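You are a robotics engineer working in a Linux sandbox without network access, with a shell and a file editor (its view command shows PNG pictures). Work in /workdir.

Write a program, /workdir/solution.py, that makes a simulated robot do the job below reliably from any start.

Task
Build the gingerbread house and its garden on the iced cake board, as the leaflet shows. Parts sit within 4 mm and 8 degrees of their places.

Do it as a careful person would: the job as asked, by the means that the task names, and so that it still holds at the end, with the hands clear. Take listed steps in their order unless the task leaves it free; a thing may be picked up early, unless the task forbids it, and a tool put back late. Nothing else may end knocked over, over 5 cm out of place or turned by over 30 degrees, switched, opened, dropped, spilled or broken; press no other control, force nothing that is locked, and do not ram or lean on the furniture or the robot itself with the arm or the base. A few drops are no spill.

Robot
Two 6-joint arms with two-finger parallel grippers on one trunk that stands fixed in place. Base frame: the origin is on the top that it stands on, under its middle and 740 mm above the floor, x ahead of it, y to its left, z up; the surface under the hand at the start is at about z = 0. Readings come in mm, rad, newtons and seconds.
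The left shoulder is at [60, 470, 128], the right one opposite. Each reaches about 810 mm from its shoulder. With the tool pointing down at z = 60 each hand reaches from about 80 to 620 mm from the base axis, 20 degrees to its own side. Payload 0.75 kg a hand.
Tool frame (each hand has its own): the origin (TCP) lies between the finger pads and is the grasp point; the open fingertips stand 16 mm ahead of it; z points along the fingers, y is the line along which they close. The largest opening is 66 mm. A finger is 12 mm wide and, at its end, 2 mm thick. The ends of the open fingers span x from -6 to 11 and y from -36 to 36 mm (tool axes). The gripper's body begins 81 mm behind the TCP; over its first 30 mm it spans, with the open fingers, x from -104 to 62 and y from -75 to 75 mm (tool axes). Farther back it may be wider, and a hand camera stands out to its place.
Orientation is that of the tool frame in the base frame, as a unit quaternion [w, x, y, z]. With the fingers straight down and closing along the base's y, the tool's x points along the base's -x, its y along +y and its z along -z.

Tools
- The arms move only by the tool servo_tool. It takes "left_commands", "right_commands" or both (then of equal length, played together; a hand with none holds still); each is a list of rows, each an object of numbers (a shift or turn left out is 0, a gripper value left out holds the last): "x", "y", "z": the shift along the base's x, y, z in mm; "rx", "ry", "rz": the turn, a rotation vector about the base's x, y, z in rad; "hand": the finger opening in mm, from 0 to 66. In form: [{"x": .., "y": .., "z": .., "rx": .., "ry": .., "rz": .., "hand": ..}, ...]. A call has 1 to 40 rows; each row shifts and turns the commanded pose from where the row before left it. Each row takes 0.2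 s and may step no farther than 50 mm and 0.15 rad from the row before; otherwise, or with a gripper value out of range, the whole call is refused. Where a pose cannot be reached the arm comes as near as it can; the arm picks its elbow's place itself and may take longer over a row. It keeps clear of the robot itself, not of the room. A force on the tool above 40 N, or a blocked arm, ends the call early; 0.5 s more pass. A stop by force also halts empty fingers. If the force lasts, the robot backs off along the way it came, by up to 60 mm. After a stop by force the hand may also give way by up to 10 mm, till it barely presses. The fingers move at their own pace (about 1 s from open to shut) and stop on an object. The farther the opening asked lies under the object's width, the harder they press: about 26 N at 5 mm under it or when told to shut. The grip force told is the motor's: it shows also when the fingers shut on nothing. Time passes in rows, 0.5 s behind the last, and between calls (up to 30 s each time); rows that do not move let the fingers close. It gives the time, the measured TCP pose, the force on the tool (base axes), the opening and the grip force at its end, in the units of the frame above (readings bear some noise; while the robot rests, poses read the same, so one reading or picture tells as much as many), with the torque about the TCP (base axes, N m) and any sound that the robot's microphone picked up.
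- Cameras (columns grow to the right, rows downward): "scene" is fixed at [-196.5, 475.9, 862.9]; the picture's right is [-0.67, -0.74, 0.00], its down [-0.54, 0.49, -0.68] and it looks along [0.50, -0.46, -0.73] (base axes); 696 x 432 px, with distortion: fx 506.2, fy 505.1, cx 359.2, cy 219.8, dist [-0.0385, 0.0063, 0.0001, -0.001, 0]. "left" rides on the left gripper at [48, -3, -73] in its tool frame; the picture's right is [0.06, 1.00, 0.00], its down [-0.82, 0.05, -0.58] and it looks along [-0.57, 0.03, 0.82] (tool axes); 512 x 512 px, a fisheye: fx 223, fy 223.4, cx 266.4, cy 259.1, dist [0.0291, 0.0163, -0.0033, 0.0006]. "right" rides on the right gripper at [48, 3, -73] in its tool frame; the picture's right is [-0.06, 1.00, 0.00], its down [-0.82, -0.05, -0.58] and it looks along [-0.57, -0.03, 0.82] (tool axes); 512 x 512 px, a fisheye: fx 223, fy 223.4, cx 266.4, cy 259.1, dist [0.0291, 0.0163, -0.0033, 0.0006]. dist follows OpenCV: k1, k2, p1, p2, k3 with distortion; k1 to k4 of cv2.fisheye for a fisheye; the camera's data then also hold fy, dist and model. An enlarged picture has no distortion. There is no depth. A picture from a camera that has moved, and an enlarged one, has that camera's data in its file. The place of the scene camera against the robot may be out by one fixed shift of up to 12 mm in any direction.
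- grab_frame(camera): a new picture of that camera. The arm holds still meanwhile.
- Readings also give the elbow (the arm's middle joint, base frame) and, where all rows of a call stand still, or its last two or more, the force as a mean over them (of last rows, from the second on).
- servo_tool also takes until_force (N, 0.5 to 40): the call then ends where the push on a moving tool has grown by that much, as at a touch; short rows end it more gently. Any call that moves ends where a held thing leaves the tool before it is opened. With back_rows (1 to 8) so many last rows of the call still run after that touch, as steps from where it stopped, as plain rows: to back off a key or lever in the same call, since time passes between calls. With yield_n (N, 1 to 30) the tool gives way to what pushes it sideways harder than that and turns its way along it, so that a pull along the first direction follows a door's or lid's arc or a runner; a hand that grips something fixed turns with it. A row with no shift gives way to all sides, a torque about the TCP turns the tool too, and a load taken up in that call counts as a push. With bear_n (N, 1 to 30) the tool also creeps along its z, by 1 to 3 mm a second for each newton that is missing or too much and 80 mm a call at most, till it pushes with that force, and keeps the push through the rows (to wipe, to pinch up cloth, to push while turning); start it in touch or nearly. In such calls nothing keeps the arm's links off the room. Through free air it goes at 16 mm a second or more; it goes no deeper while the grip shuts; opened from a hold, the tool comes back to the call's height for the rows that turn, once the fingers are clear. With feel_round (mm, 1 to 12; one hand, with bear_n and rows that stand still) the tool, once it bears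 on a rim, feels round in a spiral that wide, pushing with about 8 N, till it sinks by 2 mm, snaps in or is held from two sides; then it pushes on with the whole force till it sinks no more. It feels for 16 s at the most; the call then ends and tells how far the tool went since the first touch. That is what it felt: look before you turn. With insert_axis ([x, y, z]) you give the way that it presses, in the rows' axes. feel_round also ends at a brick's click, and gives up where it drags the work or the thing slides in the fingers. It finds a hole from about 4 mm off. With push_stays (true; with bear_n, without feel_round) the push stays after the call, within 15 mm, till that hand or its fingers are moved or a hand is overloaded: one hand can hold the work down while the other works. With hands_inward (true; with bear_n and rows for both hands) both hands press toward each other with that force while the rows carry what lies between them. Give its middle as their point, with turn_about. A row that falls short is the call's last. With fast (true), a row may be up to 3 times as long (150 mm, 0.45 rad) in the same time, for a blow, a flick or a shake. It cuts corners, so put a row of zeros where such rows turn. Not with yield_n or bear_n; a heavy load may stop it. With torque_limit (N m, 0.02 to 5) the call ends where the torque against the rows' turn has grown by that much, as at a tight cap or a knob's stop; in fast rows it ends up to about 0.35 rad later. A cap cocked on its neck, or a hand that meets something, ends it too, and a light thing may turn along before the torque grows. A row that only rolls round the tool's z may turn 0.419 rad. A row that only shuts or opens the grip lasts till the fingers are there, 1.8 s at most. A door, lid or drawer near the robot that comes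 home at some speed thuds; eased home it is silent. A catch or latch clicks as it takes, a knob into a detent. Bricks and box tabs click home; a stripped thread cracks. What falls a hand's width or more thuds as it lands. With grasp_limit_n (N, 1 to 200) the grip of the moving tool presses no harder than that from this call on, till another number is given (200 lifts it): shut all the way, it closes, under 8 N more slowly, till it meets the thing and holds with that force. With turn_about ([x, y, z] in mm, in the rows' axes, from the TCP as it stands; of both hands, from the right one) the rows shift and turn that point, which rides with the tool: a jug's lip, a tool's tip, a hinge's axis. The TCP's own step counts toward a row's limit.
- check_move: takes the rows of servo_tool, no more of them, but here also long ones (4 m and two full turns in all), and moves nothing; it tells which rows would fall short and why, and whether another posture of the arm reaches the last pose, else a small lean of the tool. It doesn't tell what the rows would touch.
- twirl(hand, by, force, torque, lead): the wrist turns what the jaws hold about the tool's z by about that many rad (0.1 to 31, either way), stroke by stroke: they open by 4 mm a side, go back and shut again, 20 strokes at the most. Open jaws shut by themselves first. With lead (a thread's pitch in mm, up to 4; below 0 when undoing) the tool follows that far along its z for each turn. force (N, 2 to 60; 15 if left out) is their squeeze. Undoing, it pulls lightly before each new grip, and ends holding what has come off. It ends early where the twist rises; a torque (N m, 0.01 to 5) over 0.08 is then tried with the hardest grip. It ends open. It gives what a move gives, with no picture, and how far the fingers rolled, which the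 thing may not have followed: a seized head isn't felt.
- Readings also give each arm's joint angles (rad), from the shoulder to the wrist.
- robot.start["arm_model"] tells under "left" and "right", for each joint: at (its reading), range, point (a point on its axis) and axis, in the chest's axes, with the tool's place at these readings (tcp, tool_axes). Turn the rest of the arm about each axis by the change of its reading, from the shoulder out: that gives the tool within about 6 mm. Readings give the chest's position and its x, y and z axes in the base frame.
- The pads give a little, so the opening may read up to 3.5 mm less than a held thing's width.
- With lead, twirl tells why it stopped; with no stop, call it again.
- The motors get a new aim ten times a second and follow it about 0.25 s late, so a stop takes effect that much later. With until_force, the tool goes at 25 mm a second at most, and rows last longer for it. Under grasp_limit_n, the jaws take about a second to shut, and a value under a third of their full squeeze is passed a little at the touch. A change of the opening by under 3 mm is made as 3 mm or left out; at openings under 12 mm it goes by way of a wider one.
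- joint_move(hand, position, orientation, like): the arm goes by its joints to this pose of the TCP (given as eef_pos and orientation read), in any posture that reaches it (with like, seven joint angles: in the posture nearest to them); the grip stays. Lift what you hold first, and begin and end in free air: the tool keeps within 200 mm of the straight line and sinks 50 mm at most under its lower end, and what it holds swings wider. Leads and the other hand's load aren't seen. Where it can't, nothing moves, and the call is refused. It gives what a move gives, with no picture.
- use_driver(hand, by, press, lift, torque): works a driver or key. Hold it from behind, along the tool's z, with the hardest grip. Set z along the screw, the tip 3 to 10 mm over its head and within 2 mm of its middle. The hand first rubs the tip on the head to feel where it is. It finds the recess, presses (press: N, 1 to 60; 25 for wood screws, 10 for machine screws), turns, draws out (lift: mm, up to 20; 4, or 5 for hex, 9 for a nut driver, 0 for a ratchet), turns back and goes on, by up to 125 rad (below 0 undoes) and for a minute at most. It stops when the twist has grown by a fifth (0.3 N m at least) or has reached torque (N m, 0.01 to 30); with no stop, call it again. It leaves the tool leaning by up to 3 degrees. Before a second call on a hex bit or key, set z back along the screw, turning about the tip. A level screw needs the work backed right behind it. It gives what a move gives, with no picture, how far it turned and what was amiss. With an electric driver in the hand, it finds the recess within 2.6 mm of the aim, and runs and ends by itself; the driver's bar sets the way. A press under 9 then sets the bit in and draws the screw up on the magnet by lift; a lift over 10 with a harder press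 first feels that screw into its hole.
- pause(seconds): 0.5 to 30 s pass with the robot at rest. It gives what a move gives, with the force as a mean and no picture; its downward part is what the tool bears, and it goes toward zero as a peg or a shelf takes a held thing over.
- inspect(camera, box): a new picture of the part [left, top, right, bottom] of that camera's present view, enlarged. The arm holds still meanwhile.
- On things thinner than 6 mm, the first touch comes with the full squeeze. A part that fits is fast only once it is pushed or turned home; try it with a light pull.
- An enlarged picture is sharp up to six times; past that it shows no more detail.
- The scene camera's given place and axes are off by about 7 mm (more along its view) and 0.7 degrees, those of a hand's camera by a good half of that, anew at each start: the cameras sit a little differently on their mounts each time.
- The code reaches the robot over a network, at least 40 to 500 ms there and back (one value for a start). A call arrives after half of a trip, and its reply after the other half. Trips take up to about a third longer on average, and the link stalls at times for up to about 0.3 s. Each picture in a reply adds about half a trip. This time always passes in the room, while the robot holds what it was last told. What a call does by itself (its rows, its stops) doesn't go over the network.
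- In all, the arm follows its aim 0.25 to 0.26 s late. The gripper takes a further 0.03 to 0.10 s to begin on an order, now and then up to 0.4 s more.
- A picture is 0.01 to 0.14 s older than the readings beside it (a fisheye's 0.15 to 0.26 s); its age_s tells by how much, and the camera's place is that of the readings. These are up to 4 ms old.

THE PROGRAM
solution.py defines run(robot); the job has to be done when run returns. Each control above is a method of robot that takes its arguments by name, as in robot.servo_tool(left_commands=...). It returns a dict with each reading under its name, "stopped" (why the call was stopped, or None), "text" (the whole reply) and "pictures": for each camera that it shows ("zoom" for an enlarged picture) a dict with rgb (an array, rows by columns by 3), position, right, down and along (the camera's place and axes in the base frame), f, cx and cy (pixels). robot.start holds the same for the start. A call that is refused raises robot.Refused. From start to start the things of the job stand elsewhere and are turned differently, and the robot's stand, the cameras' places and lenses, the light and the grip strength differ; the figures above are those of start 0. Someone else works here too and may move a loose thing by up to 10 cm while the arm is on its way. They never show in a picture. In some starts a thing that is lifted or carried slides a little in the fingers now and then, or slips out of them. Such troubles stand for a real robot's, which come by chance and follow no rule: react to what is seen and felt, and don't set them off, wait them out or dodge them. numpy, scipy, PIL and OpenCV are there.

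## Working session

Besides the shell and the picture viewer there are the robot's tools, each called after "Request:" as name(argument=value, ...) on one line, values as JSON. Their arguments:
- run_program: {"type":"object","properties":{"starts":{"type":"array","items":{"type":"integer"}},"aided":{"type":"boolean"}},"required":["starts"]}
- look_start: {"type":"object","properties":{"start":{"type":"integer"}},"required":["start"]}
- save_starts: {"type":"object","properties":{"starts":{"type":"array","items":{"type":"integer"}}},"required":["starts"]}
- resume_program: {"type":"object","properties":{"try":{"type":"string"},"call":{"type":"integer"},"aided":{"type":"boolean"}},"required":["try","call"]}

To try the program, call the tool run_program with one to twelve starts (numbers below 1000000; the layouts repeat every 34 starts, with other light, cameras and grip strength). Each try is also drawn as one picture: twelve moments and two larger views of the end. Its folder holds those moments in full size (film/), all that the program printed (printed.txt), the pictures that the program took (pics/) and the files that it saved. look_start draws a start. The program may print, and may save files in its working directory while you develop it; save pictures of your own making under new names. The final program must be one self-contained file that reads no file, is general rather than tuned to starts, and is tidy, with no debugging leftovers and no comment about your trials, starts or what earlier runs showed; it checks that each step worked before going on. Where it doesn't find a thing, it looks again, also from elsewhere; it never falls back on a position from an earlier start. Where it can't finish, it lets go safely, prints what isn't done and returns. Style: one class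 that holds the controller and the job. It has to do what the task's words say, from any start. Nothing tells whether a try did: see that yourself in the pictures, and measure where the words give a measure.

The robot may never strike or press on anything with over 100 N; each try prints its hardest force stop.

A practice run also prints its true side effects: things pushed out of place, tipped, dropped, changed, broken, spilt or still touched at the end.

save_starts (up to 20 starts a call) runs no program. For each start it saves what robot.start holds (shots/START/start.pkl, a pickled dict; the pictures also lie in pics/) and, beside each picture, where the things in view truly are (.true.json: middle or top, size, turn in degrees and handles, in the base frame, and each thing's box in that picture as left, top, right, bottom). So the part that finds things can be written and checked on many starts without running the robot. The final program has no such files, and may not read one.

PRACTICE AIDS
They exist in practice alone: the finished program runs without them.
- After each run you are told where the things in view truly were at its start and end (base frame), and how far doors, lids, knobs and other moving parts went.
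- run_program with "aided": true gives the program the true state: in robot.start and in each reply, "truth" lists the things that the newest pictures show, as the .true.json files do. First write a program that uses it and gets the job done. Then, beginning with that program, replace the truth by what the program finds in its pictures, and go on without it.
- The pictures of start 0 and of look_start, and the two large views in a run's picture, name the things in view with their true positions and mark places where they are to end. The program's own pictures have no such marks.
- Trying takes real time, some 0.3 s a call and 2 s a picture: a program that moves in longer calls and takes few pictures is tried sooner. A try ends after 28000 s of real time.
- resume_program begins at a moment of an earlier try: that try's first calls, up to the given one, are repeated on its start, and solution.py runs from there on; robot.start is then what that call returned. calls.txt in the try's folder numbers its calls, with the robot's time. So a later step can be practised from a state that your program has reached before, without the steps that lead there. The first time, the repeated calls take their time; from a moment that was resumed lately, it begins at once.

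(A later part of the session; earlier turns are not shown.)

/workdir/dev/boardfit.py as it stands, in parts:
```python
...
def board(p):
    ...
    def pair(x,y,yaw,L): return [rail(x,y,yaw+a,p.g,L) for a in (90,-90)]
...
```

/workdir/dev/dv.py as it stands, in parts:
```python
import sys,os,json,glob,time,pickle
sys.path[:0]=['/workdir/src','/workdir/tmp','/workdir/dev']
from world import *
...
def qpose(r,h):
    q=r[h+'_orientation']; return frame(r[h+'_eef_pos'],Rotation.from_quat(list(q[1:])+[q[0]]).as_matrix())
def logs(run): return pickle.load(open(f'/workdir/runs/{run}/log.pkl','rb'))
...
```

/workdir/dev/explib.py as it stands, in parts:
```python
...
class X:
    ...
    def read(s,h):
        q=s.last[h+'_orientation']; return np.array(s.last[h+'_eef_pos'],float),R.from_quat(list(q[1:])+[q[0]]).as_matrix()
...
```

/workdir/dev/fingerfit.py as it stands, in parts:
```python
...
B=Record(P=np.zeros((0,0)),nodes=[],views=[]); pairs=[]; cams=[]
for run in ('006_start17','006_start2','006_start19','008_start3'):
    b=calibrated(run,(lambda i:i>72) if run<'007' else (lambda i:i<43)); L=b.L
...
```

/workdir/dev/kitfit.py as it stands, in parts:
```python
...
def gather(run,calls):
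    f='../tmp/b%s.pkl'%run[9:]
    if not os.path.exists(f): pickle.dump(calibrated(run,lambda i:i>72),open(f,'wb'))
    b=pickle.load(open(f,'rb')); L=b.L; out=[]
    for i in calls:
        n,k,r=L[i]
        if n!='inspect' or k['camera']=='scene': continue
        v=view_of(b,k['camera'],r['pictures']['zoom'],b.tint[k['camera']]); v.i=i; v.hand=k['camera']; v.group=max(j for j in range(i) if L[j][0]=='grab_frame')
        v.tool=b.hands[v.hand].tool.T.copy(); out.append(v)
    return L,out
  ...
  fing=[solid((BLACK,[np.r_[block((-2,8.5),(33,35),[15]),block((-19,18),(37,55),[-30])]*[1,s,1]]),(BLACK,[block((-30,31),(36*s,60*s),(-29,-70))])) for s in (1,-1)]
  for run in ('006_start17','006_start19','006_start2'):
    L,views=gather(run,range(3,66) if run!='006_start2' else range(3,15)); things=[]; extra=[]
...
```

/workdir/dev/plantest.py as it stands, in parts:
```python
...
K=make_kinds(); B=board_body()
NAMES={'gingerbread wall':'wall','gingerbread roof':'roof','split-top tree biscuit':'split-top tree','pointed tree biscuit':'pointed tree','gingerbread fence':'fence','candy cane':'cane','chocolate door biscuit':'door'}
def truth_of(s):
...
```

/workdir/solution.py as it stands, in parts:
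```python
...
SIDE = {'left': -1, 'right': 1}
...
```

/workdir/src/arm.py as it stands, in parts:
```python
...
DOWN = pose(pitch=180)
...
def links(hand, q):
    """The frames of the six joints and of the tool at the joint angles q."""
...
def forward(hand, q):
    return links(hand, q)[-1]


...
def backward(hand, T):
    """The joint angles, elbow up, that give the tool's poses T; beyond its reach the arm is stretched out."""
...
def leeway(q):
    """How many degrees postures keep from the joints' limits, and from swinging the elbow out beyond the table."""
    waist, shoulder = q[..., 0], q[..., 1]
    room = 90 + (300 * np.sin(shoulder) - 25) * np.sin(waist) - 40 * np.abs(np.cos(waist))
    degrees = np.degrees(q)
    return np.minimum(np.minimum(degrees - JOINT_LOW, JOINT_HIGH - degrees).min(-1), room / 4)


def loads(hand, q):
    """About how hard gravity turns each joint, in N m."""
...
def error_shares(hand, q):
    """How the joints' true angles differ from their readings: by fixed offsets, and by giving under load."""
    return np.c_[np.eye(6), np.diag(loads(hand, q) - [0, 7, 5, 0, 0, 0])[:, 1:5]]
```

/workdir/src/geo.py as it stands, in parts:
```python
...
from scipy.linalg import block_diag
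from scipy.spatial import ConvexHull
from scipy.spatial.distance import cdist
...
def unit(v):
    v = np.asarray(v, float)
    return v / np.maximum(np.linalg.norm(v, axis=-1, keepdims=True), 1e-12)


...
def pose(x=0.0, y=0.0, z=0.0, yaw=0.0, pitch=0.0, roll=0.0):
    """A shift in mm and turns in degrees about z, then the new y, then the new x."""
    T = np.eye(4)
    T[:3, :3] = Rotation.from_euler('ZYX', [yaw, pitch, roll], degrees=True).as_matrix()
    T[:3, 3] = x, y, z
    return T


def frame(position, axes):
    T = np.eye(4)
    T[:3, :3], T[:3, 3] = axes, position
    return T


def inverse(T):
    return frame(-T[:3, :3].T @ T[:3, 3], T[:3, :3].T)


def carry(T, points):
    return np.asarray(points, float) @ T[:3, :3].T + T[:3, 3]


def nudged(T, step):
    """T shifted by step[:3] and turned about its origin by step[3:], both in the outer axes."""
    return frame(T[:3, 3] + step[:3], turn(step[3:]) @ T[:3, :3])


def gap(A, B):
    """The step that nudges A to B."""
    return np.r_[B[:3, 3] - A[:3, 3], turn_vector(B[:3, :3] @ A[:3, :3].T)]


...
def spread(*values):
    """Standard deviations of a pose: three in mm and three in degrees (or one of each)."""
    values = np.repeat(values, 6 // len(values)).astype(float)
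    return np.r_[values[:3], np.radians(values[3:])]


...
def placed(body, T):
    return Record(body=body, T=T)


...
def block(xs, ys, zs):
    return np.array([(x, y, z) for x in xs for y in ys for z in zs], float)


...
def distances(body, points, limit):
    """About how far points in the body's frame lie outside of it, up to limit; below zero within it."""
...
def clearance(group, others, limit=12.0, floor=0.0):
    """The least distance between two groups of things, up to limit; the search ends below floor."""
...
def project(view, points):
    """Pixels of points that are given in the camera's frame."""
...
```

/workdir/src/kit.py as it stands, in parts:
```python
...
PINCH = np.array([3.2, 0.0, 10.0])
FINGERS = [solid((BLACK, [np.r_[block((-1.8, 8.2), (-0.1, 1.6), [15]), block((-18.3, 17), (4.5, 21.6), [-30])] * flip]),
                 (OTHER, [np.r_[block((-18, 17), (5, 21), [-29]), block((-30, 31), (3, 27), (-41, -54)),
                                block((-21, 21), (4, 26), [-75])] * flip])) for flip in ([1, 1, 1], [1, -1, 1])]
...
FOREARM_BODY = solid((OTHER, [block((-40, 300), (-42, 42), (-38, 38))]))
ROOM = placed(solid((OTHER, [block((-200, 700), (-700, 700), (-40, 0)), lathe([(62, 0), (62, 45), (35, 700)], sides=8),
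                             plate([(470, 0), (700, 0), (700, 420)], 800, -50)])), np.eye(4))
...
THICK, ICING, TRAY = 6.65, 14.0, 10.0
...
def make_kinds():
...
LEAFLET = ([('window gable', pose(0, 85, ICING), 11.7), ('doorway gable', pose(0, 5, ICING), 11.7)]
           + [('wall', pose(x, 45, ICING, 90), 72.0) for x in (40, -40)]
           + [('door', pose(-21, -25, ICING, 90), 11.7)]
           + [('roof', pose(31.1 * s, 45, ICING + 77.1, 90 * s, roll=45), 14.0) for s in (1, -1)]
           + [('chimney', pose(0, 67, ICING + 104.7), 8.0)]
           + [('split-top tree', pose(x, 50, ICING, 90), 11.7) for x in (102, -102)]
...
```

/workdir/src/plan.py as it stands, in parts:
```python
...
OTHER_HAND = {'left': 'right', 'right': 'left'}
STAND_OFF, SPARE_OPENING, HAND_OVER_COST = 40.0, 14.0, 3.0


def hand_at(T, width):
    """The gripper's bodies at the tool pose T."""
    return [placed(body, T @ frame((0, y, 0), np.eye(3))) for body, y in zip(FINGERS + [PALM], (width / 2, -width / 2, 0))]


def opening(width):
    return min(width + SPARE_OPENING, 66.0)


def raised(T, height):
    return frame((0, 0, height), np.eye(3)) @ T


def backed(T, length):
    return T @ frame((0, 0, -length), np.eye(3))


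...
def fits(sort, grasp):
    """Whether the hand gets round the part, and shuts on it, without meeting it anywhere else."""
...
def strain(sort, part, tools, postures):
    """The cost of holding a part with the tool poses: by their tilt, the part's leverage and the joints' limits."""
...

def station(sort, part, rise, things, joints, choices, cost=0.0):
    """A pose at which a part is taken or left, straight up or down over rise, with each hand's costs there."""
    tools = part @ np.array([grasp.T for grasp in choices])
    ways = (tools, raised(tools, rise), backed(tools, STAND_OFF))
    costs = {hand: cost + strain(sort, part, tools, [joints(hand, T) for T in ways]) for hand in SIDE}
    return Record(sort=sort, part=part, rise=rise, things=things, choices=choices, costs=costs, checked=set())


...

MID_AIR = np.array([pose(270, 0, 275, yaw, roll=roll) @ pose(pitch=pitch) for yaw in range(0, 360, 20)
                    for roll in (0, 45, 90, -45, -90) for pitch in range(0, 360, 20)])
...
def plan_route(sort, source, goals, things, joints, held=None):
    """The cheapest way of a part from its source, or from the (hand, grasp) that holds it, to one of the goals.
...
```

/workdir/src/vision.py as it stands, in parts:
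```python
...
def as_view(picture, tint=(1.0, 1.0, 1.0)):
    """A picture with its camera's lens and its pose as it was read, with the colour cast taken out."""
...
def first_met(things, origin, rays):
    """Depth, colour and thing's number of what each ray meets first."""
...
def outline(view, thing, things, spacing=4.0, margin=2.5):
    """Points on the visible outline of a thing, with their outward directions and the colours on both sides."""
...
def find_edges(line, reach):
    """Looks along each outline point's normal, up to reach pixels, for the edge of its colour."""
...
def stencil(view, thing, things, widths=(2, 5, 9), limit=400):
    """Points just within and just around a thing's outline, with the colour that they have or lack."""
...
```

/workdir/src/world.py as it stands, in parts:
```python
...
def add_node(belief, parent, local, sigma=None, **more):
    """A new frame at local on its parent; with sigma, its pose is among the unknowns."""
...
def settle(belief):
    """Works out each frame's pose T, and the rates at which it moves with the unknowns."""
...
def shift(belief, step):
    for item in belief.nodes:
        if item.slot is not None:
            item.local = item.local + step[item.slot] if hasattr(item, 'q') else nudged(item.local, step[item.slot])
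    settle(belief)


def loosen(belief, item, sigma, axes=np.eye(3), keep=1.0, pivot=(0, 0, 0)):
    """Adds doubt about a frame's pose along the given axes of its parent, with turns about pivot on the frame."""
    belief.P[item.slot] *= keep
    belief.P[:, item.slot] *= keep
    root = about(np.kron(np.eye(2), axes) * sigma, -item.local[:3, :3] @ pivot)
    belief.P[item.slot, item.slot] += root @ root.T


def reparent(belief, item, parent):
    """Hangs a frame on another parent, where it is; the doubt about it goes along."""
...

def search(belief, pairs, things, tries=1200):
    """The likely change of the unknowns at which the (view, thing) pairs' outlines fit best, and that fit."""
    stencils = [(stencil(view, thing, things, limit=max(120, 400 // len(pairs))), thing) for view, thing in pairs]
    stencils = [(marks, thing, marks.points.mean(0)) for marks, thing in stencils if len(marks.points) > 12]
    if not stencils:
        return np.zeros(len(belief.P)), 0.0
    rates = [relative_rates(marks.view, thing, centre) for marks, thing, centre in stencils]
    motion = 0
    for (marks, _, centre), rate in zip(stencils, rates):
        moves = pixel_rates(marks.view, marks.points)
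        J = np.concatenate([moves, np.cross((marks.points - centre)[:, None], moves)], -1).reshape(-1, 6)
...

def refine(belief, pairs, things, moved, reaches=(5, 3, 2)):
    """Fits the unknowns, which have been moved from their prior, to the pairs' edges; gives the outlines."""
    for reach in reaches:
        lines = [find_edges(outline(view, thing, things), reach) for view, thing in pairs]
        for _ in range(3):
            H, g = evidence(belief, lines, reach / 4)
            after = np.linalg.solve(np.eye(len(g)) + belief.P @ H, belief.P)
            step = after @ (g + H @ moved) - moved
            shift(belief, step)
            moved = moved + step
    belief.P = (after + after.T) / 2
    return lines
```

```bash
cd /workdir && python3 - <<'E'
s=open('src/plan.py').read()
a=s.index("def station("); b=s.index("MID_AIR =")
s=s[:a]+'''def crowding(room):
    return np.where(room >= 1.5, (8 - room) ** 2 / 14, np.inf)


def station(sort, part, rise, things, joints, choices, cost):
    """A pose at which a part is taken or left, straight up or down over rise, with each hand's costs there.

    How near the hand comes to other things is at first judged by a few points of its fingers."""
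    tools = part @ np.array([grasp.T for grasp in choices])
    ways = (tools, raised(tools, rise), backed(tools, STAND_OFF))
    costs = {hand: cost + strain(sort, part, tools, [joints(hand, T) for T in ways]) for hand in SIDE}
    live = np.nonzero(np.isfinite(np.minimum(*costs.values())))[0]
    spans = np.array([(0, opening(choices[k].width) / 2, 0) for k in live]).reshape(-1, 1, 3)
    points = np.concatenate([(FINGER_POINTS + spans) * [1, side, 1] for side in (1, -1)], 1)
    points = (points @ tools[live, :3, :3].transpose(0, 2, 1) + tools[live, None, :3, 3]).reshape(-1, 3)
    room = np.full(len(choices), 8.0)
    for thing in things:
        apart = distances(thing.body, carry(inverse(thing.T), points), 8).reshape(len(live), 2 * len(FINGER_POINTS))
        room[live] = np.minimum(room[live], apart.min(1))
    costs = {hand: costs[hand] + crowding(room) for hand in SIDE}
    return Record(sort=sort, part=part, rise=rise, things=things, choices=choices, costs=costs, room=room, checked=set())


def check_station(place, k):
    """Puts right a station's costs by how near the whole hand comes to other things; gives what that adds."""
    if k in place.checked:
        return 0.0
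    grasp, room = place.choices[k], place.room[k]
    T = place.part @ grasp.T
    stages = [(backed(T, back), opening(grasp.width)) for back in (0, 15, STAND_OFF)]
    stages += [(raised(T, height), grasp.width) for height in np.linspace(0, place.rise, 4)[1:]]
    for T, width in stages:
        room = clearance(hand_at(T, width), place.things, room, 1.5) if room >= 1.5 else room
    more = crowding(room) - crowding(place.room[k]) if room >= 1.5 and fits(place.sort, grasp) else np.inf
    place.checked.add(k)
    for costs in place.costs.values():
        costs[k] += more
    return more


'''+s[b:]
s=s.replace("HAND_OVER_COST = 40.0, 14.0, 3.0\n","""HAND_OVER_COST = 40.0, 14.0, 3.0
FINGER_POINTS = np.vstack([block((-1.8, 3.2, 8.2), [0.7], [15]), block((-5, 2, 10), (1, 5), [6]),
                           block((-11, 13), [7], [-10]), block((-30, 31), [15], [-45])])
""")
open('src/plan.py','w').write(s)
E
cd dev; export OMP_NUM_THREADS=1 OPENBLAS_NUM_THREADS=1; (timeout 550 python3 plantest.py 7 12 0 17 > ../tmp/p1.txt &  timeout 550 python3 plantest.py 14 13 19 1 > ../tmp/p2.txt; wait); cat ../tmp/p1.txt ../tmp/p2.txt; cat fric2.py kin3.py | head -70
```

```text
7 [263.  27.] 176 wi:l15/15=0 do:l0/0=0 wa:l0/0=1 wa:l0/0=1 do:l45/45=3 ro:l30/38=3 ro:l30/23=3 ch:r15/15=1 sp:r0/0=0 sp:r0/0=0 po:r0/0=3 po:r0/0=3 fe:rl45/30=10 fe:rl45/30=10 lo:r15/15=0 ca:rl30/45=10 ca:rl45/30=10 9s
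12 [310. -36.] -92 wi:l15/15=1 do:l15/15=0 wa:lr60/15=12 wa:l0/0=2 do:r15/15=1 ro:lrl15/30=17 ro:l15/30=1 ch:r30/30=1 sp:r0/0=0 sp:r30/30=3 po:r0/0=3 po:rl45/30=9 fe:r0/0=1 fe:r0/0=1 lo:r0/0=0 ca:r0/0=0 ca:r0/0=0 8s
0 [264. -55.] -174 wi:lr30/45=7 do:l15/15=1 wa:lr60/15=12 wa:lr60/15=14 do:r15/15=1 ro:l15/33=1 ro:r45/21=3 ch:r30/30=1 sp:r0/0=0 sp:r0/0=0 po:r0/0=3 po:r0/0=3 fe:r0/0=1 fe:r15/15=2 lo:r0/0=0 ca:r0/0=0 ca:r0/0=0 8s
17 [266. -40.] -15 wi:l0/0=0 do:l0/0=0 wa:l0/0=1 wa:l0/0=1 do:r15/15=1 ro:lr15/45=12 ro:l15/30=1 ch:r30/30=2 sp:r0/0=0 sp:r0/0=0 po:r15/15=4 po:r0/0=3 fe:r0/0=1 fe:r0/0=1 lo:r0/0=0 ca:r0/0=0 ca:r0/0=0 4s
14 [300.   4.] -92 wi:l15/15=0 do:l0/0=0 wa:lr60/15=12 wa:l0/0=1 do:r15/15=1 ro:lrl15/30=15 ro:l15/39=1 ch:r30/30=2 sp:r0/0=0 sp:rl45/30=9 po:r0/0=3 po:rl45/30=9 fe:r0/0=1 fe:r15/15=2 lo:r15/15=0 ca:r0/0=0 ca:r0/0=0 9s
13 [263.   6.] -167 wi:lr30/45=7 do:l0/0=0 wa:l0/0=2 wa:l15/15=3 do:r0/0=1 ro:l15/30=1 ro:l60/15=4 ch:r15/15=1 sp:r0/0=0 sp:r0/0=0 po:r0/0=3 po:r0/0=3 fe:r0/0=1 fe:r30/30=3 lo:r15/15=0 ca:r15/15=1 ca:r30/30=2 5s
19 [313. -51.] -90 wi:l30/30=1 do:l15/15=0 wa:lr60/15=12 wa:l15/15=3 do:r15/15=1 ro:l60/28=5 ro:l15/33=1 ch:r30/30=1 sp:r0/0=0 sp:r15/15=2 po:r0/0=3 po:r30/30=6 fe:r0/0=1 fe:r0/0=1 lo:r0/0=0 ca:r0/0=0 ca:r0/0=0 5s
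1 [324.   8.] -86 wi:l15/15=0 do:l0/0=0 wa:l30/30=13 wa:l0/0=1 do:r15/15=1 ro:l60/28=5 ro:l15/30=1 ch:r15/15=1 sp:r0/0=0 sp:rl45/30=9 po:r0/0=3 po:rl45/30=9 fe:r0/0=1 fe:r0/0=1 lo:r15/15=0 ca:r0/0=0 ca:r0/0=0 7s
from kin3 import *
def series(run):
    L=logs(run); cmd={}; S={h:[] for h in SIDE}
    for i,(n,k,r) in enumerate(L):
        if n=='joint_move':
            q=k['orientation']; cmd[k['hand']]=frame(k['position'],Rotation.from_quat(list(q[1:])+[q[0]]).as_matrix())
        if n=='servo_tool':
            for h in SIDE:
                for row in k.get(h+'_commands',[]): cmd[h]=nudged(cmd[h],np.array([row.get(a,0) for a in ('x','y','z','rx','ry','rz')],float))
        for h in cmd: S[h].append((i,n,cmd[h],qpose(r,h),np.array(r[h+'_ft_force']),r['clock']))
    return S
if __name__=='__main__':
  S=series('007_start17')
  for h in ('right',):
    p=None
    for i,n,c,m,F,t in S[h][:60]:
        qc,qm=np.degrees(backward(h,c)),np.degrees(backward(h,m)); 
        print(i,n[:2],'dcmd',(qc-p if p is not None else qc).round(2),'lag',(qm-qc).round(2),'xyz',gap(c,m)[:3].round(1),F,t); p=qc
from kin1 import *
out=pickle.load(open('../tmp/kin.pkl','rb'))
def grav(h,q):
    F=links(h,q); s=SIDE[h]
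    ax=[sg*T[:3,k] for T,k,sg in zip(F,(2,1,1,0,1,0),(s,1,1,s,1,s))]
    ms=[(1,0.8,carry(F[1],[20,0,210])),(2,0.4,carry(F[2],[100,0,0])),(3,0.45,carry(F[3],[250,0,0])),(4,0.12,carry(F[4],[45,0,10])),(5,0.65,carry(F[6],[-15,0,-100]))]
    return np.array([sum(m*9.81e-3*ax[j]@np.cross(c-F[j][:3,3],[0,0,-1]) for i,m,c in ms if i>=j) for j in range(6)])
if __name__=='__main__':
 for run,rows in out.items():
  L=logs(run)
  rows=[r for r in rows if r[5]>0.65]
  G=[grav(r[0],r[1]) for r in rows]
  D=[]
  for r in rows:
      prev=[x for n,k,x in L[:r[7]] if n=='servo_tool'][-2]; D.append(np.sign(r[1]-q6(prev,r[0]))*(np.abs(r[1]-q6(prev,r[0]))>0.01))
  for mode in ('off','grav','sign','all'):
    def res(p,show=False):
        E=[];Bd=nudged(np.eye(4),p[:6]*[1,1,1,.01,.01,.01])
        for (h,q,tcp,rd,T,qy,C,i,last),g,d in zip(rows,G,D):
            a=p[6:36] if h=='left' else p[36:]
            dq=np.radians(a[:6]+(mode!='off')*a[12:18]*g+(mode in('sign','all'))*a[18:24]*np.tanh(g/0.05)+(mode=='all')*a[24:30]*d)
            true=forward(h,q+dq)@inverse(forward(h,q))@tcp
            M=nudged(inverse(tcp)@rd,a[6:12]*[1,1,1,.01745,.01745,.01745])
            e=gap(true,Bd@T@inverse(M)); E.append(np.r_[e[:3],np.degrees(e[3:])])
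        E=np.array(E)
        if show: return E
        pr=np.r_[[2]*6,([3]*6+[3]*3+[.5]*3+[1]*6+[1]*6+[.5]*6)*2]
        return np.r_[(E/[.5,.5,.5,.15,.15,.15]).ravel(),p/pr]
    p=np.zeros(66); r0=res(p); J=np.array([(res(p+0.01*e)-r0)/0.01 for e in np.eye(66)]).T
    for it in range(10):
        r=res(p); w=1/(1+(r/(30/(1+it)**1.3))**2); w[-66:]=1
        p=p-np.linalg.solve(J.T@(J*w[:,None]),J.T@(w*r))
    E=res(p,True); hs=np.array([r[0] for r in rows]); mad=lambda e:1.48*np.median(np.abs(e),0)
    print(run,mode,'L',mad(E[hs=='left']),'R',mad(E[hs=='right']))
    if mode in('all','off'): print(p[:6]);print(np.c_[p[6:36].reshape(5,6),p[36:].reshape(5,6)][:5 if mode=='all' else 2])
```

```bash
cd /workdir
cat >> src/plan.py <<'E'


# ---------------------------------------------------------------- ways through the air, and places to look from

JOINT_LEVERS = np.array([650.0, 650.0, 500.0, 260.0, 300.0, 130.0])
REST = {hand: backward(hand, pose(280, -390 * side, 270) @ DOWN) for hand, side in SIDE.items()}


def lifted(q, height):
    """A posture in which the shoulder alone has raised the tool by about height."""
    return q - [0, height / 550, 0, 0, 0, 0]


def find_way(hand, start, end, bodies, things, margin=14.0):
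    """Postures from start to end between which bodies(q), the arm and its load, keep clear of things; or None."""
    def room(q):
        return clearance(bodies(q), things, 40.0)

    def passable(a, b):
        length, done = np.linalg.norm((b - a) * JOINT_LEVERS), 0.0
        while done < length:
            q = a + (b - a) * done / length
            need = min(margin, *(least + 0.15 * np.linalg.norm((q - tip) * JOINT_LEVERS) for tip, least, _ in tips))
            spare = room(q) - need
            if spare < 0 or leeway(q) < min(0, *(slack - 0.5 for _, _, slack in tips)):
                return False
            done += spare + need / 2 + 2
        return True

    tips = [(q, room(q) - 1.5, leeway(q)) for q in (start, end)]
    nodes = [start, end, REST[hand], lifted(REST[hand], 90)]
    for q in (start, end):
        nodes += [lifted(q, height) for height in (40, 90, 160, 240)] + [backward(hand, backed(forward(hand, q), 70))]
        nodes += [np.r_[lifted(q, 160)[:3], REST[hand][3:5], q[5]], np.r_[REST[hand][:3], q[3:]]]
    lengths = cdist(nodes * JOINT_LEVERS, nodes * JOINT_LEVERS) + 40
    good = set()
    while True:
        total, before = dijkstra(lengths, indices=0, return_predecessors=True)
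        if not np.isfinite(total[1]):
            return None
        path = [1]
        while path[0] != 0:
            path.insert(0, before[path[0]])
        for a, b in sorted(set(zip(path, path[1:])) - good):
            if not passable(nodes[a], nodes[b]):
                lengths[a, b] = lengths[b, a] = np.inf
                break
            good.add((a, b))
        else:
            return [nodes[k] for k in path[1:]]


def sighting(eye, target, mount, slants=(15, 0, -12)):
    """Tool poses whose camera lies at eye and sees the target beside the fingers, slant degrees off their way."""
    way = target - eye
    facing = pose(*eye, np.degrees(np.arctan2(way[1], way[0])), np.degrees(np.arccos(unit(way)[2])))
    return np.array([facing @ pose(yaw=spin) @ pose(pitch=slant) @ pose(*-mount[:3, 3])
                     for slant in slants for spin in range(0, 360, 30)])


def vantage_points(marks, things, other_eye=None):
    """Places around some marks, best first by how near and unhidden they are, and by how they add to another eye."""
    centre = marks.mean(0)
    ways = np.array([pose(yaw=around, pitch=-up)[:3, 0] for up in (15, 28, 42, 58, 75) for around in range(0, 360, 15)])
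    free = np.array([first_met(things, mark, ways)[0] for mark in marks])
    worth = 1.0 if other_eye is None else 0.1 + np.linalg.norm(np.cross(ways, unit(other_eye - centre)), axis=1) ** 2
    places = [((free[:, k] > reach).mean() ** 2 * share / np.sqrt(reach), k, reach)
              for k, share in enumerate(worth * np.ones(len(ways))) for reach in (170, 220, 280, 350)]
    return [centre + ways[k] * reach for score, k, reach in sorted(places, reverse=True) if score > 0.003]
E
sed -i 's/^from scipy.spatial import ConvexHull/from scipy.sparse.csgraph import dijkstra\nfrom scipy.spatial import ConvexHull/' src/geo.py
cat > src/job.py <<'E'
from world import *
from plan import *

# ---------------------------------------------------------------- the controller and the job

ROW_KEYS = ('x', 'y', 'z', 'rx', 'ry', 'rz')
DRIFT = spread(0.6, 0.2)
GRIP_FORCE = 16.0


def read_pose(reply, hand):
    w, x, y, z = reply[hand + '_orientation']
    return frame(reply[hand + '_eef_pos'], Rotation.from_quat([x, y, z, w]).as_matrix())


def friction_lag(hand, q, forwards):
    """How far the joints' readings trail their commands as they turn forwards or backwards."""
    load = loads(hand, q)[1] - 7
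    return np.radians(np.where(forwards, [-0.19, 0.02 + 0.06 * load, -0.07, -0.21, -0.26, -0.2],
                               [0.19, 2.05 + 0.22 * load, 0.98, 0.21, 0.26, 0.2]))


def misfit(sort, T, goal):
    """How far a part at T lies from a goal, in mm and degrees, whichever way round it fits best."""
    return min(((np.linalg.norm(carry(T, sort.body.middle) - carry(goal @ twin, sort.body.middle)),
                 np.degrees(np.linalg.norm(gap(T, goal @ twin)[3:]))) for twin in sort.twins), key=lambda miss: miss[1])


class Builder:
    """Builds the gingerbread house and its garden with both arms, guided by the two hand cameras."""

    def __init__(self, robot):
        self.robot = robot
        self.kinds = make_kinds()
        self.belief = Record(P=np.zeros((0, 0)), nodes=[], views=[])
        self.board, self.parts, self.fixtures = None, [], [ROOM]
        self.hands = {name: self.new_hand(name) for name in SIDE}

    def new_hand(self, name):
        belief, read = self.belief, read_pose(self.robot.start, name)
        mount = inverse(read) @ as_view(self.robot.start['pictures'][name]).read
        doubt = np.radians([2.5] * 6 + [0.1, 0.3, 0.6, 0.6])
        arm = add_node(belief, None, np.zeros(10), doubt, hand=name, q=backward(name, read))
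        tool = add_node(belief, arm, np.eye(4), DRIFT)
        return Record(name=name, arm=arm, tool=tool, mount=mount, camera=add_node(belief, tool, mount, spread(3, 0.3)),
                      fingers=[add_node(belief, tool, pose(y=33 * s), body=b) for s, b in zip((1, -1), FINGERS)],
                      width=66.0, load=None, grasp=None, tint=None, command=None, aim=arm.q,
                      forwards=np.ones(6, bool), trim=np.zeros((2, 6)))

    def other(self, hand):
        return self.hands[OTHER_HAND[hand.name]]

    # ------------------------------------------------------------ where things are

    def joints(self, name, T):
        """The joint readings at which a hand's tool is truly at the poses T."""
        hand = self.hands[name]
        q = backward(name, T @ inverse(hand.tool.local))
        return q - (error_shares(name, q) @ hand.arm.local if q.ndim == 1 else hand.arm.local[:6])

    def tool_at(self, hand, q):
        """The tool's true pose at the joint readings q."""
        return forward(hand.name, q + error_shares(hand.name, q) @ hand.arm.local) @ hand.tool.local

    def bodies(self, hand, q=None):
        """The gripper, the forearm and the load of a hand, as they are or at other joint readings."""
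        frames = links(hand.name, (hand.arm.q if q is None else q) + hand.arm.local[:6])
        T = hand.tool.T if q is None else frames[6]
        load = [placed(hand.load.body, T @ hand.load.local)] if hand.load else []
        return hand_at(T, hand.width) + [placed(FOREARM_BODY, frames[3])] + load

    def standing(self, but=None):
        """All that stands on the table."""
        things = self.fixtures + [self.board] * bool(self.board) + self.parts
        held = [hand.load for hand in self.hands.values()]
        return [thing for thing in things if not any(thing is other for other in held + [but])]

    def in_sight(self, hand):
        """All that a hand's camera may see."""
        other = self.other(hand)
        loads_held = [each.load for each in (hand, other) if each.load]
        return self.standing()[1:] + loads_held + hand.fingers + self.bodies(other)[:4]

    # ------------------------------------------------------------ moving

    def take_reading(self, hand, read, moved):
        """Follows a hand to its pose as read; what was known of the reading's own error fades with the way gone."""
        q = backward(hand.name, read)
        keep = np.exp(-np.linalg.norm(q - hand.arm.q) / 0.35 - (0.1 if moved else 0.005))
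        hand.arm.q, hand.tool.local = q, nudged(np.eye(4), keep * gap(np.eye(4), hand.tool.local))
        loosen(self.belief, hand.tool, DRIFT * np.sqrt(1 - keep ** 2), keep=keep)

    def note(self, reply, moved):
        for hand in self.hands.values():
            self.take_reading(hand, read_pose(reply, hand.name), hand is moved)
            hand.width = reply[hand.name + '_width']
            for finger, side in zip(hand.fingers, (1, -1)):
                finger.local = pose(y=side * hand.width / 2)
        settle(self.belief)

    def take_command(self, hand):
        """Sets the arm's commanded pose, which all rows build on, to a known one that leaves the arm where it is."""
        q = hand.arm.q - (friction_lag(hand.name, hand.arm.q, True) + friction_lag(hand.name, hand.arm.q, False)) / 2
        T = forward(hand.name, q)
        x, y, z, w = Rotation.from_matrix(T[:3, :3]).as_quat().tolist()
        reply = self.robot.joint_move(hand=hand.name, position=T[:3, 3].tolist(), orientation=[w, x, y, z],
                                      like=np.insert(q, 2, 0).tolist())
        self.note(reply, hand)
        hand.command, hand.aim = T, hand.arm.q

    def send(self, hand, rows, **options):
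        reply = self.robot.servo_tool(**{hand.name + '_commands': rows}, **options)
        self.note(reply, hand)
        self.say('text', [line for line in reply['text'].split('\n') if line.split(':')[0] not in reply]) #DEV
        if reply['stopped']:
            for each in self.hands.values():
                self.take_command(each)
            raise RuntimeError('a move was stopped: %s' % reply['stopped'])

    def drive(self, hand, postures, free=True):
        """Leads the joints' readings through postures, one a row, with commands that make up for friction."""
        rows = []
        for q in postures:
            hand.forwards = np.where(np.abs(q - hand.aim) > 2e-4, q > hand.aim, hand.forwards)
            lag = friction_lag(hand.name, q, hand.forwards) + np.where(hand.forwards, *hand.trim)
            command = forward(hand.name, q - lag)
            step = gap(hand.command, command)
            count = int(max(np.linalg.norm(step[:3]) / 48, np.linalg.norm(step[3:]) / 0.145)) + 1
            rows += [dict(zip(ROW_KEYS, (step / count).tolist()))] * count
            hand.command, hand.aim = command, q
        rows.append({'x': 0.0})
        for k in range(0, len(rows), 40):
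            self.send(hand, rows[k:k + 40])
        if free:
            miss = np.clip(hand.arm.q - hand.aim, -0.01, 0.01)
            hand.trim += 0.7 * miss * [hand.forwards, ~hand.forwards]

    def leg(self, hand, start, end, pace):
        """Postures from start to end, up to pace mm apart, that slow down toward both."""
        length = np.abs((end - start) * JOINT_LEVERS * [1, 1, 1, 1.2, 1.1, 2.4]).max()
        count = int(1.5 * length / pace) + 2
        return [start + (end - start) * (3 - 2 * t) * t * t for t in np.linspace(0, 1, count + 1)[1:]]

    def travel(self, hand, q):
        """Goes to a posture by a way that keeps clear of everything."""
        things = self.standing() + self.bodies(self.other(hand))
        way = find_way(hand.name, hand.aim, q, lambda at: self.bodies(hand, at), things)
        if way is None:
            raise RuntimeError('no free way for the %s hand' % hand.name)
        self.say('way', hand.name, len(way), np.degrees(q).round()) #DEV
        self.drive(hand, [at for a, b in zip([hand.aim] + way, way) for at in self.leg(hand, a, b, 36)])

    def slide(self, hand, T, pace=5.0, free=True):
        """Moves the tool along a straight line."""
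        start = self.tool_at(hand, hand.aim)
        step = gap(start, T)
        count = int(max(np.linalg.norm(step[:3]), 150 * np.linalg.norm(step[3:])) / pace) + 1
        self.drive(hand, [self.joints(hand.name, nudged(start, step * (k + 1) / count)) for k in range(count)], free)

    def settle_at(self, hand, T, way, point, tolerance, tries=5):
        """Comes to T along way, again and again, till friction leaves a point on the tool within tolerance sideways."""
        for _ in range(tries):
            q = self.joints(hand.name, T)
            run_up = self.joints(hand.name, frame(T[:3, 3] - 8 * way, T[:3, :3])) - q
            run_up = np.where(np.abs(run_up) > 0.004, run_up, np.copysign(0.004, run_up))
            self.drive(hand, self.leg(hand, hand.aim, q + run_up, 12) + [q + run_up * t for t in (1, 0.6, 0.3, 0.1, 0)])
            miss = carry(hand.tool.T, point) - carry(T, point)
            self.say('settle', miss.round(2), np.degrees(hand.arm.q - q).round(2)) #DEV
            if np.linalg.norm(miss - 0.7 * way * (miss @ way)) < tolerance:
                break

    def grip(self, hand, width):
        self.send(hand, [{'hand': float(width)}, {'x': 0.0}], grasp_limit_n=GRIP_FORCE)

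    def rest(self, hand):
        if np.abs(hand.aim - REST[hand.name]).max() > 0.05:
            self.travel(hand, REST[hand.name])

    # ------------------------------------------------------------ looking

    def picture(self, hand, points=None):
        """A picture of a hand's camera, enlarged round some points if they fill only a part of it."""
        box = None
        if points is not None:
            local = carry(inverse(hand.camera.T), points)
            pixels = project(as_view(self.robot.start['pictures'][hand.name]), local)
            half = np.clip(np.ptp(pixels, axis=0).max() / 2 + 10, 44, 150)
            middle = np.clip((pixels.min(0) + pixels.max(0)) / 2, half, 512 - half)
            box = np.r_[middle - half, middle + half].round().astype(int).tolist() if half < 150 else None
        if box:
            shot = self.robot.inspect(camera=hand.name, box=box)['pictures']['zoom']
        else:
            shot = self.robot.grab_frame(camera=hand.name)['pictures'][hand.name]
        view = as_view(shot, white_of(shot['rgb']) if hand.tint is None else hand.tint)
        view.camera, view.hand = hand.camera, hand
        if not box:
            self.take_reading(hand, view.read @ inverse(hand.mount), False)
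        view.turned = inverse(forward(hand.name, hand.arm.q) @ hand.mount) @ view.read
        self.belief.views = [old for old in self.belief.views if old.hand is not hand] + [view]
        settle(self.belief)
        return view

    def measure(self, views, thing, least=0.4):
        """Finds a thing in the views, near where it is believed to be, and takes that in; gives how well it fits."""
        pairs = [(view, thing, self.in_sight(view.hand)) for view in views]
        step, quality = search(self.belief, pairs)
        before = thing.T #DEV
        lines = [] #DEV
        if quality >= least:
            shift(self.belief, step)
            lines = refine(self.belief, pairs, step)
        self.seen(views, thing, quality, lines, before) #DEV
        return quality

    def watch(self, hand, marks, other_eye=None, keep_off=()):
        """Takes a hand to a good place to look at marks from, if there is one."""
        things = self.standing() + self.bodies(self.other(hand))
        screens = self.standing() + self.bodies(self.other(hand))[:4]
        for eye in vantage_points(marks, screens, other_eye):
            tools = sighting(eye, marks.mean(0), hand.mount)
            postures = self.joints(hand.name, tools)
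            costs = (12 - leeway(postures)).clip(0) / 4 + tools[:, 2, 2] + np.abs(postures - hand.aim).sum(1) / 10
            q = postures[costs.argmin()]
            if leeway(q) > 4 and clearance(self.bodies(hand, q), things + list(keep_off), 25, 25) >= 25:
                try:
                    self.travel(hand, q)
                    return True
                except RuntimeError:
                    continue
        return False

    # ------------------------------------------------------------ getting ready

    def calibrate(self, hand):
        """Looks at the board and at the fingers from several postures, which shows the arm's and the camera's errors."""
        side = -SIDE[hand.name]
        for k, (x, y, z, spin) in enumerate([(250, 130, 290, 0), (230, 60, 230, 1), (340, 170, 240, -1), (200, 240, 270, 2),
                                             (300, 70, 220, -2), (380, 260, 280, 1), (170, 100, 230, -1)]):
            target = carry(self.board.T, (0, 0, ICING)) if self.board else np.array([300.0, 0, 0])
            postures = self.joints(hand.name, sighting(np.array([x, y * side, z]), target, hand.mount, (20,)))
            q = postures[np.argmin(np.abs(postures[:, 5] - 1.1 * spin) + (6 - leeway(postures)).clip(0))]
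            self.travel(hand, q)
            view = self.picture(hand)
            if self.measure([view], self.board, 0.5) >= 0.5 and hand.tint is None:
                hand.tint = icing_white(view, self.board, self.in_sight(hand))
                self.say('tint', hand.tint) #DEV
            if k in (1, 4):
                self.grip(hand, 20)
                view = self.picture(hand, block((-12, 12), (-25, 25), (-15, 20)) @ hand.tool.T[:3, :3].T + hand.tool.T[:3, 3])
                for finger in hand.fingers:
                    self.measure([view], finger)
                self.grip(hand, 66)
        self.rest(hand)

    # ------------------------------------------------------------ handling a part

    def around(self, part, T=None):
        return carry(part.T if T is None else T, part.body.corners)

    def reach_for(self, hand, part, grasp):
        """Closes a hand on a part, standing or in the other hand, with a look at it on the way in."""
        self.grip(hand, opening(grasp.width))
        self.travel(hand, self.joints(hand.name, backed(part.T @ grasp.T, STAND_OFF)))
        if part.parent is None:
            loosen(self.belief, part, spread(2.5, 2.5, 1.5, 0.7, 0.7, 1.5))
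        for back in (STAND_OFF, 17):
            if back < STAND_OFF:
                self.settle_at(hand, backed(part.T @ grasp.T, back), hand.tool.T[:3, 2], PINCH, 1.0)
            if self.measure([self.picture(hand, self.around(part))], part) < 0.4:
                raise RuntimeError('the %s is not where it was' % part.name)
        self.settle_at(hand, backed(part.T @ grasp.T, 12), hand.tool.T[:3, 2], PINCH, 0.6)
        self.slide(hand, part.T @ grasp.T, 3)
        slip = gap(part.T @ grasp.T, hand.tool.T)
        self.grip(hand, 0)
        self.say('grasped', hand.width, grasp.width, slip[:3].round(2), np.degrees(slip[3:]).round(2)) #DEV
        if not grasp.width - 4.5 < hand.width < grasp.width + 2.5:
            raise RuntimeError('the fingers did not shut on the %s' % part.name)
        miss = gap(np.eye(4), inverse(part.T @ grasp.T) @ hand.tool.T) * [1, 0, 1, 0, 1, 0]
        part.parent, part.local = hand.tool, inverse(grasp.T @ nudged(np.eye(4), miss))
        hand.load, hand.grasp = part, grasp
        self.doubt_grip(hand, spread(0.7, 0.4, 0.7, 1.5, 1.5, 1), keep=0)

    def doubt_grip(self, hand, sigma, keep=1.0):
        loosen(self.belief, hand.load, sigma, keep=keep, pivot=carry(inverse(hand.load.local), PINCH))
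        settle(self.belief)

    def let_go(self, hand):
        """Opens the fingers and draws the hand back."""
        hand.load = None
        self.grip(hand, opening(hand.grasp.width))
        self.slide(hand, backed(hand.tool.T, STAND_OFF), 7)

    def held_grasp(self, hand):
        return Record(T=inverse(hand.load.local), width=hand.grasp.width, cost=0.0, fits=True)

    def pick(self, hand, part, grasp):
        self.rest(self.other(hand))
        self.reach_for(hand, part, grasp)
        self.slide(hand, raised(hand.tool.T, 22), 3)

    def hand_over(self, giver, where, grasp):
        taker, part = self.other(giver), giver.load
        self.rest(taker)
        self.travel(giver, self.joints(giver.name, where @ inverse(part.local)))
        self.doubt_grip(giver, spread(1.5, 0.3, 1.5, 1, 3, 0.5))
        self.measure([self.picture(giver, self.around(part))], part)
        self.reach_for(taker, part, grasp)
        self.let_go(giver)
        self.rest(giver)

    def seat_of(self, part, goal):
        """A part's place on the board, moved along with the parts that it joins, as they truly stand."""
        points, moved = [], []
        for other in self.neighbours(part, goal):
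            local = carry(inverse(goal) @ other.goal, other.body.dots)
            near = other.body.dots[distances(part.body, local, 4) < 4]
            points, moved = points + list(carry(other.goal, near)), moved + list(carry(other.local, near))
        if not points:
            return self.board.T @ goal
        (a, at), (b, to) = ((p - p.mean(0), p.mean(0)) for p in (np.array(points) * [1, 1, 0], np.array(moved) * [1, 1, 0]))
        yaw = np.degrees(np.arctan2(np.cross(a, b)[:, 2].sum(), (a * b).sum()))
        return self.board.T @ pose(*to, yaw) @ pose(*-at) @ goal

    def neighbours(self, part, goal):
        return [other for other in self.parts if other is not part and other.goal is not None
                and clearance([placed(part.body, goal)], [placed(other.body, other.goal)], 3) < 2]

    def look_at_work(self, hands, part, goal):
        """Measures the board, the parts that a part joins and the part itself, with the given hands' cameras."""
        points = np.r_[self.around(part), self.around(part, self.board.T @ goal)]
        views = [self.picture(hand, points) for hand in hands]
        for view in views:
            self.measure([view], self.board)
        for other in self.neighbours(part, goal):
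            self.measure(views, other)
        return self.measure(views, part)

    def fit(self, hand, goal, short, entry):
        """Lowers the part in the hand into its place, to short mm above it, and lets go."""
        part, helper, down = hand.load, self.other(hand), np.array([0, 0, -1.0])

        def tool_for(height, offset=(0, 0)):
            return pose(*offset, height) @ self.seat_of(part, goal) @ inverse(part.local)

        def height():
            return part.T[2, 3] - self.seat_of(part, goal)[2, 3]

        self.rest(helper)
        self.travel(hand, lifted(self.joints(hand.name, tool_for(entry + 3)), 14))
        stroke = [body for T in (tool_for(0), backed(tool_for(0), STAND_OFF)) for body in hand_at(T, 30)]
        foot = part.body.dots[np.argsort(carry(goal, part.body.dots)[:, 2])[:len(part.body.dots) // 2:12]]
        marks = carry(raised(self.board.T @ goal, entry + 3), foot)
        lookers = [hand] + [helper] * self.watch(helper, marks, hand.camera.T[:3, 3], stroke)
        self.doubt_grip(hand, spread(1.5, 0.3, 1.5, 1, 3, 0.5))
        if self.look_at_work(lookers, part, goal) < 0.4:
            raise RuntimeError('the %s is not in the hand as it was' % part.name)
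        for attempt in range(5):
            self.settle_at(hand, tool_for(entry + 3), down, part.local[:3, 3], 0.4)
            self.doubt_grip(hand, spread(0.1, 0.15))
            self.look_at_work(lookers, part, goal)
            miss = gap(self.seat_of(part, goal), part.T)
            self.say('hover', miss[:3].round(2), np.degrees(miss[3:]).round(2)) #DEV
            if np.linalg.norm(miss[:2]) > 0.5:
                self.settle_at(hand, tool_for(entry + 3), down, part.local[:3, 3], 0.35)
            level = height()
            while level > short - 2 and height() < level + 2.5:
                level = max(level - 4, short - 2)
                self.slide(hand, tool_for(level), 2, free=False)
                miss = gap(self.seat_of(part, goal), part.T) #DEV
                self.say('down %.1f' % level, miss[:3].round(2), np.degrees(miss[3:]).round(2)) #DEV
            if height() < short + 2:
                break
            self.look_at_work(lookers, part, goal) #DEV
            self.slide(hand, tool_for(entry + 5), 3, free=False)
            self.doubt_grip(hand, spread(0.7, 0.3, 0.7, 1, 2, 0.5))
            for other in self.neighbours(part, goal):
                loosen(self.belief, other, spread(0.5, 0.5))
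        else:
            raise RuntimeError('the %s does not go in' % part.name)
        reparent(self.belief, part, self.board)
        part.local = nudged(part.local, np.r_[0, 0, goal[2, 3] - part.local[2, 3], 0, 0, 0])
        loosen(self.belief, part, spread(0.7, 0.7, 1 + short / 2, 1.5, 1.5, 1.5))
        for other in self.neighbours(part, goal):
            loosen(self.belief, other, spread(0.5, 0.5))
        self.let_go(hand)
        quality = self.look_at_work(lookers, part, goal)
        miss = misfit(part.sort, part.local, goal)
        self.say('PLACED', part.name, 'attempt', attempt, 'q %.2f miss %.2f mm %.2f deg' % (quality, *miss)) #DEV
        part.goal = goal

    def put(self, part, place, entry):
        """Takes a part to a place on the board, by way of the other hand where that is needed."""
        ends = [(place @ twin, short) for twin in part.sort.twins for short in ((0, 4, 8) if part.name == 'pointed tree' else (0,))]
        goals = [(raised(self.board.T @ goal, short), entry + 5 - short, short / 4) for goal, short in ends]
        route = plan_route(part.sort, (part.T, 22, 0), goals, self.standing(part), self.joints)
        if not route:
            raise RuntimeError('the %s is out of reach' % part.name)
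        self.say('ROUTE', part.name, [(leg.hand, (leg.grasp.T @ np.r_[PINCH, 1])[:3].round(), leg.grasp.T[:3, 2].round(2)) for leg in route], route[0].cost) #DEV
        goal, short = next(end for end, (T, _, _) in zip(ends, goals) if T is route[-1].end)
        self.pick(self.hands[route[0].hand], part, route[0].grasp)
        for leg, later in zip(route, route[1:]):
            self.hand_over(self.hands[leg.hand], leg.end, later.grasp)
        self.fit(self.hands[route[-1].hand], goal, short, entry)

    def add_part(self, name, T, sigma):
        sort = self.kinds[name]
        self.parts.append(add_node(self.belief, None, T, sigma, name=name, sort=sort, body=sort.body, goal=None))
        return self.parts[-1]
E
python3 - <<'E'
s=open('/workdir/src/world.py').read()
s=s.replace('''def search(belief, pairs, things, tries=1200):
    """The likely change of the unknowns at which the (view, thing) pairs' outlines fit best, and that fit."""
    stencils = [(stencil(view, thing, things, limit=max(120, 400 // len(pairs))), thing) for view, thing in pairs]''','''def search(belief, pairs, tries=1200):
    """The likely change of the unknowns at which the outlines fit best, and that fit.

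    Each of the pairs holds a view, a thing, and all the things that may hide it there."""
    stencils = [(stencil(*pair, limit=max(120, 400 // len(pairs))), pair[1]) for pair in pairs]''')
s=s.replace("def refine(belief, pairs, things, moved,","def refine(belief, pairs, moved,").replace("find_edges(outline(view, thing, things), reach) for view, thing in pairs]","find_edges(outline(*pair), reach) for pair in pairs]")
open('/workdir/src/world.py','w').write(s)
import pickle,sys
sys.path[:0]=['/workdir/dev']
from dv import *
L=logs('008_start3')
for i in range(5,14):
    n,k,r=L[i]
    if r['pictures']:
        c,p=list(r['pictures'].items())[0]; print(i,n,k,{a:b for a,b in p.items() if a!='rgb'})
z=[(k['box'],r['pictures']['zoom']) for n,k,r in logs('006_start17') if n=='inspect']
for b,p in z[:6]: print(b,{a:v for a,v in p.items() if a not in('rgb',)})
E
```

```text
6 grab_frame {'camera': 'left'} {'position': array([268.9, 155.2, 238.9]), 'right': array([0.72, 0.69, 0.  ]), 'down': array([ 0.57, -0.6 ,  0.56]), 'along': array([ 0.39, -0.4 , -0.83]), 'f': 223.0, 'cx': 266.4, 'cy': 259.1, 'fy': 223.4, 'dist': array([ 0.03,  0.02, -0.  ,  0.  ]), 'model': 'fisheye', 'age_s': 0.201}
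7 inspect {'camera': 'left', 'box': [156, 100, 376, 320]} {'position': array([268.9, 155.2, 238.9]), 'right': array([0.72, 0.69, 0.  ]), 'down': array([ 0.57, -0.6 ,  0.56]), 'along': array([ 0.39, -0.4 , -0.83]), 'f': 400.7, 'cx': 257.0, 'cy': 380.3, 'age_s': 0.204}
9 grab_frame {'camera': 'left'} {'position': array([338. , 131.6, 191. ]), 'right': array([ 0.69, -0.72, -0.  ]), 'down': array([-0.59, -0.57,  0.57]), 'along': array([-0.42, -0.39, -0.82]), 'f': 223.0, 'cx': 266.4, 'cy': 259.1, 'fy': 223.4, 'dist': array([ 0.03,  0.02, -0.  ,  0.  ]), 'model': 'fisheye', 'age_s': 0.201}
10 inspect {'camera': 'left', 'box': [156, 100, 376, 320]} {'position': array([338. , 131.6, 190.9]), 'right': array([ 0.69, -0.72, -0.  ]), 'down': array([-0.59, -0.57,  0.57]), 'along': array([-0.42, -0.39, -0.82]), 'f': 400.7, 'cx': 257.0, 'cy': 380.3, 'age_s': 0.193}
12 grab_frame {'camera': 'left'} {'position': array([291.8,  71.5, 197.7]), 'right': array([-0.55,  0.84,  0.01]), 'down': array([0.69, 0.44, 0.57]), 'along': array([ 0.47,  0.32, -0.82]), 'f': 223.0, 'cx': 266.4, 'cy': 259.1, 'fy': 223.4, 'dist': array([ 0.03,  0.02, -0.  ,  0.  ]), 'model': 'fisheye', 'age_s': 0.193}
13 inspect {'camera': 'left', 'box': [156, 100, 376, 320]} {'position': array([291.8,  71.5, 197.8]), 'right': array([-0.55,  0.84,  0.01]), 'down': array([0.69, 0.44, 0.57]), 'along': array([ 0.47,  0.32, -0.82]), 'f': 400.7, 'cx': 257.0, 'cy': 380.3, 'age_s': 0.196}
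[254, 121, 404, 271] {'position': array([242.4, 279.8, 234.6]), 'right': array([-0.05,  1.  , -0.02]), 'down': array([0.52, 0.04, 0.85]), 'along': array([ 0.85,  0.04, -0.52]), 'f': 591.2, 'cx': 37.1, 'cy': 475.7, 'age_s': 0.178}
[122, 115, 272, 265] {'position': array([242.3, 279.8, 234.5]), 'right': array([-0.05,  1.  , -0.02]), 'down': array([0.52, 0.04, 0.85]), 'along': array([ 0.85,  0.04, -0.52]), 'f': 571.1, 'cx': 495.4, 'cy': 494.0, 'age_s': 0.178}
[241, 73, 391, 223] {'position': array([306. , 412. , 253.6]), 'right': array([ 0.8 ,  0.6 , -0.03]), 'down': array([ 0.35, -0.43,  0.83]), 'along': array([ 0.48, -0.68, -0.56]), 'f': 494.1, 'cx': 92.8, 'cy': 592.7, 'age_s': 0.177}
[163, 150, 313, 300] {'position': array([306.1, 412. , 253.7]), 'right': array([ 0.8 ,  0.6 , -0.03]), 'down': array([ 0.35, -0.43,  0.83]), 'along': array([ 0.48, -0.68, -0.56]), 'f': 668.4, 'cx': 359.3, 'cy': 379.0, 'age_s': 0.17}
[204, 147, 354, 297] {'position': array([323.2, 132.3, 252.9]), 'right': array([-0.92,  0.4 , -0.01]), 'down': array([0.2 , 0.47, 0.86]), 'along': array([ 0.35,  0.78, -0.51]), 'f': 674.2, 'cx': 209.6, 'cy': 388.1, 'age_s': 0.193}
[150, 59, 300, 209] {'position': array([323.2, 132.2, 253. ]), 'right': array([-0.92,  0.4 , -0.01]), 'down': array([0.2 , 0.47, 0.86]), 'along': array([ 0.35,  0.78, -0.51]), 'f': 465.3, 'cx': 389.3, 'cy': 618.5, 'age_s': 0.176}
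```

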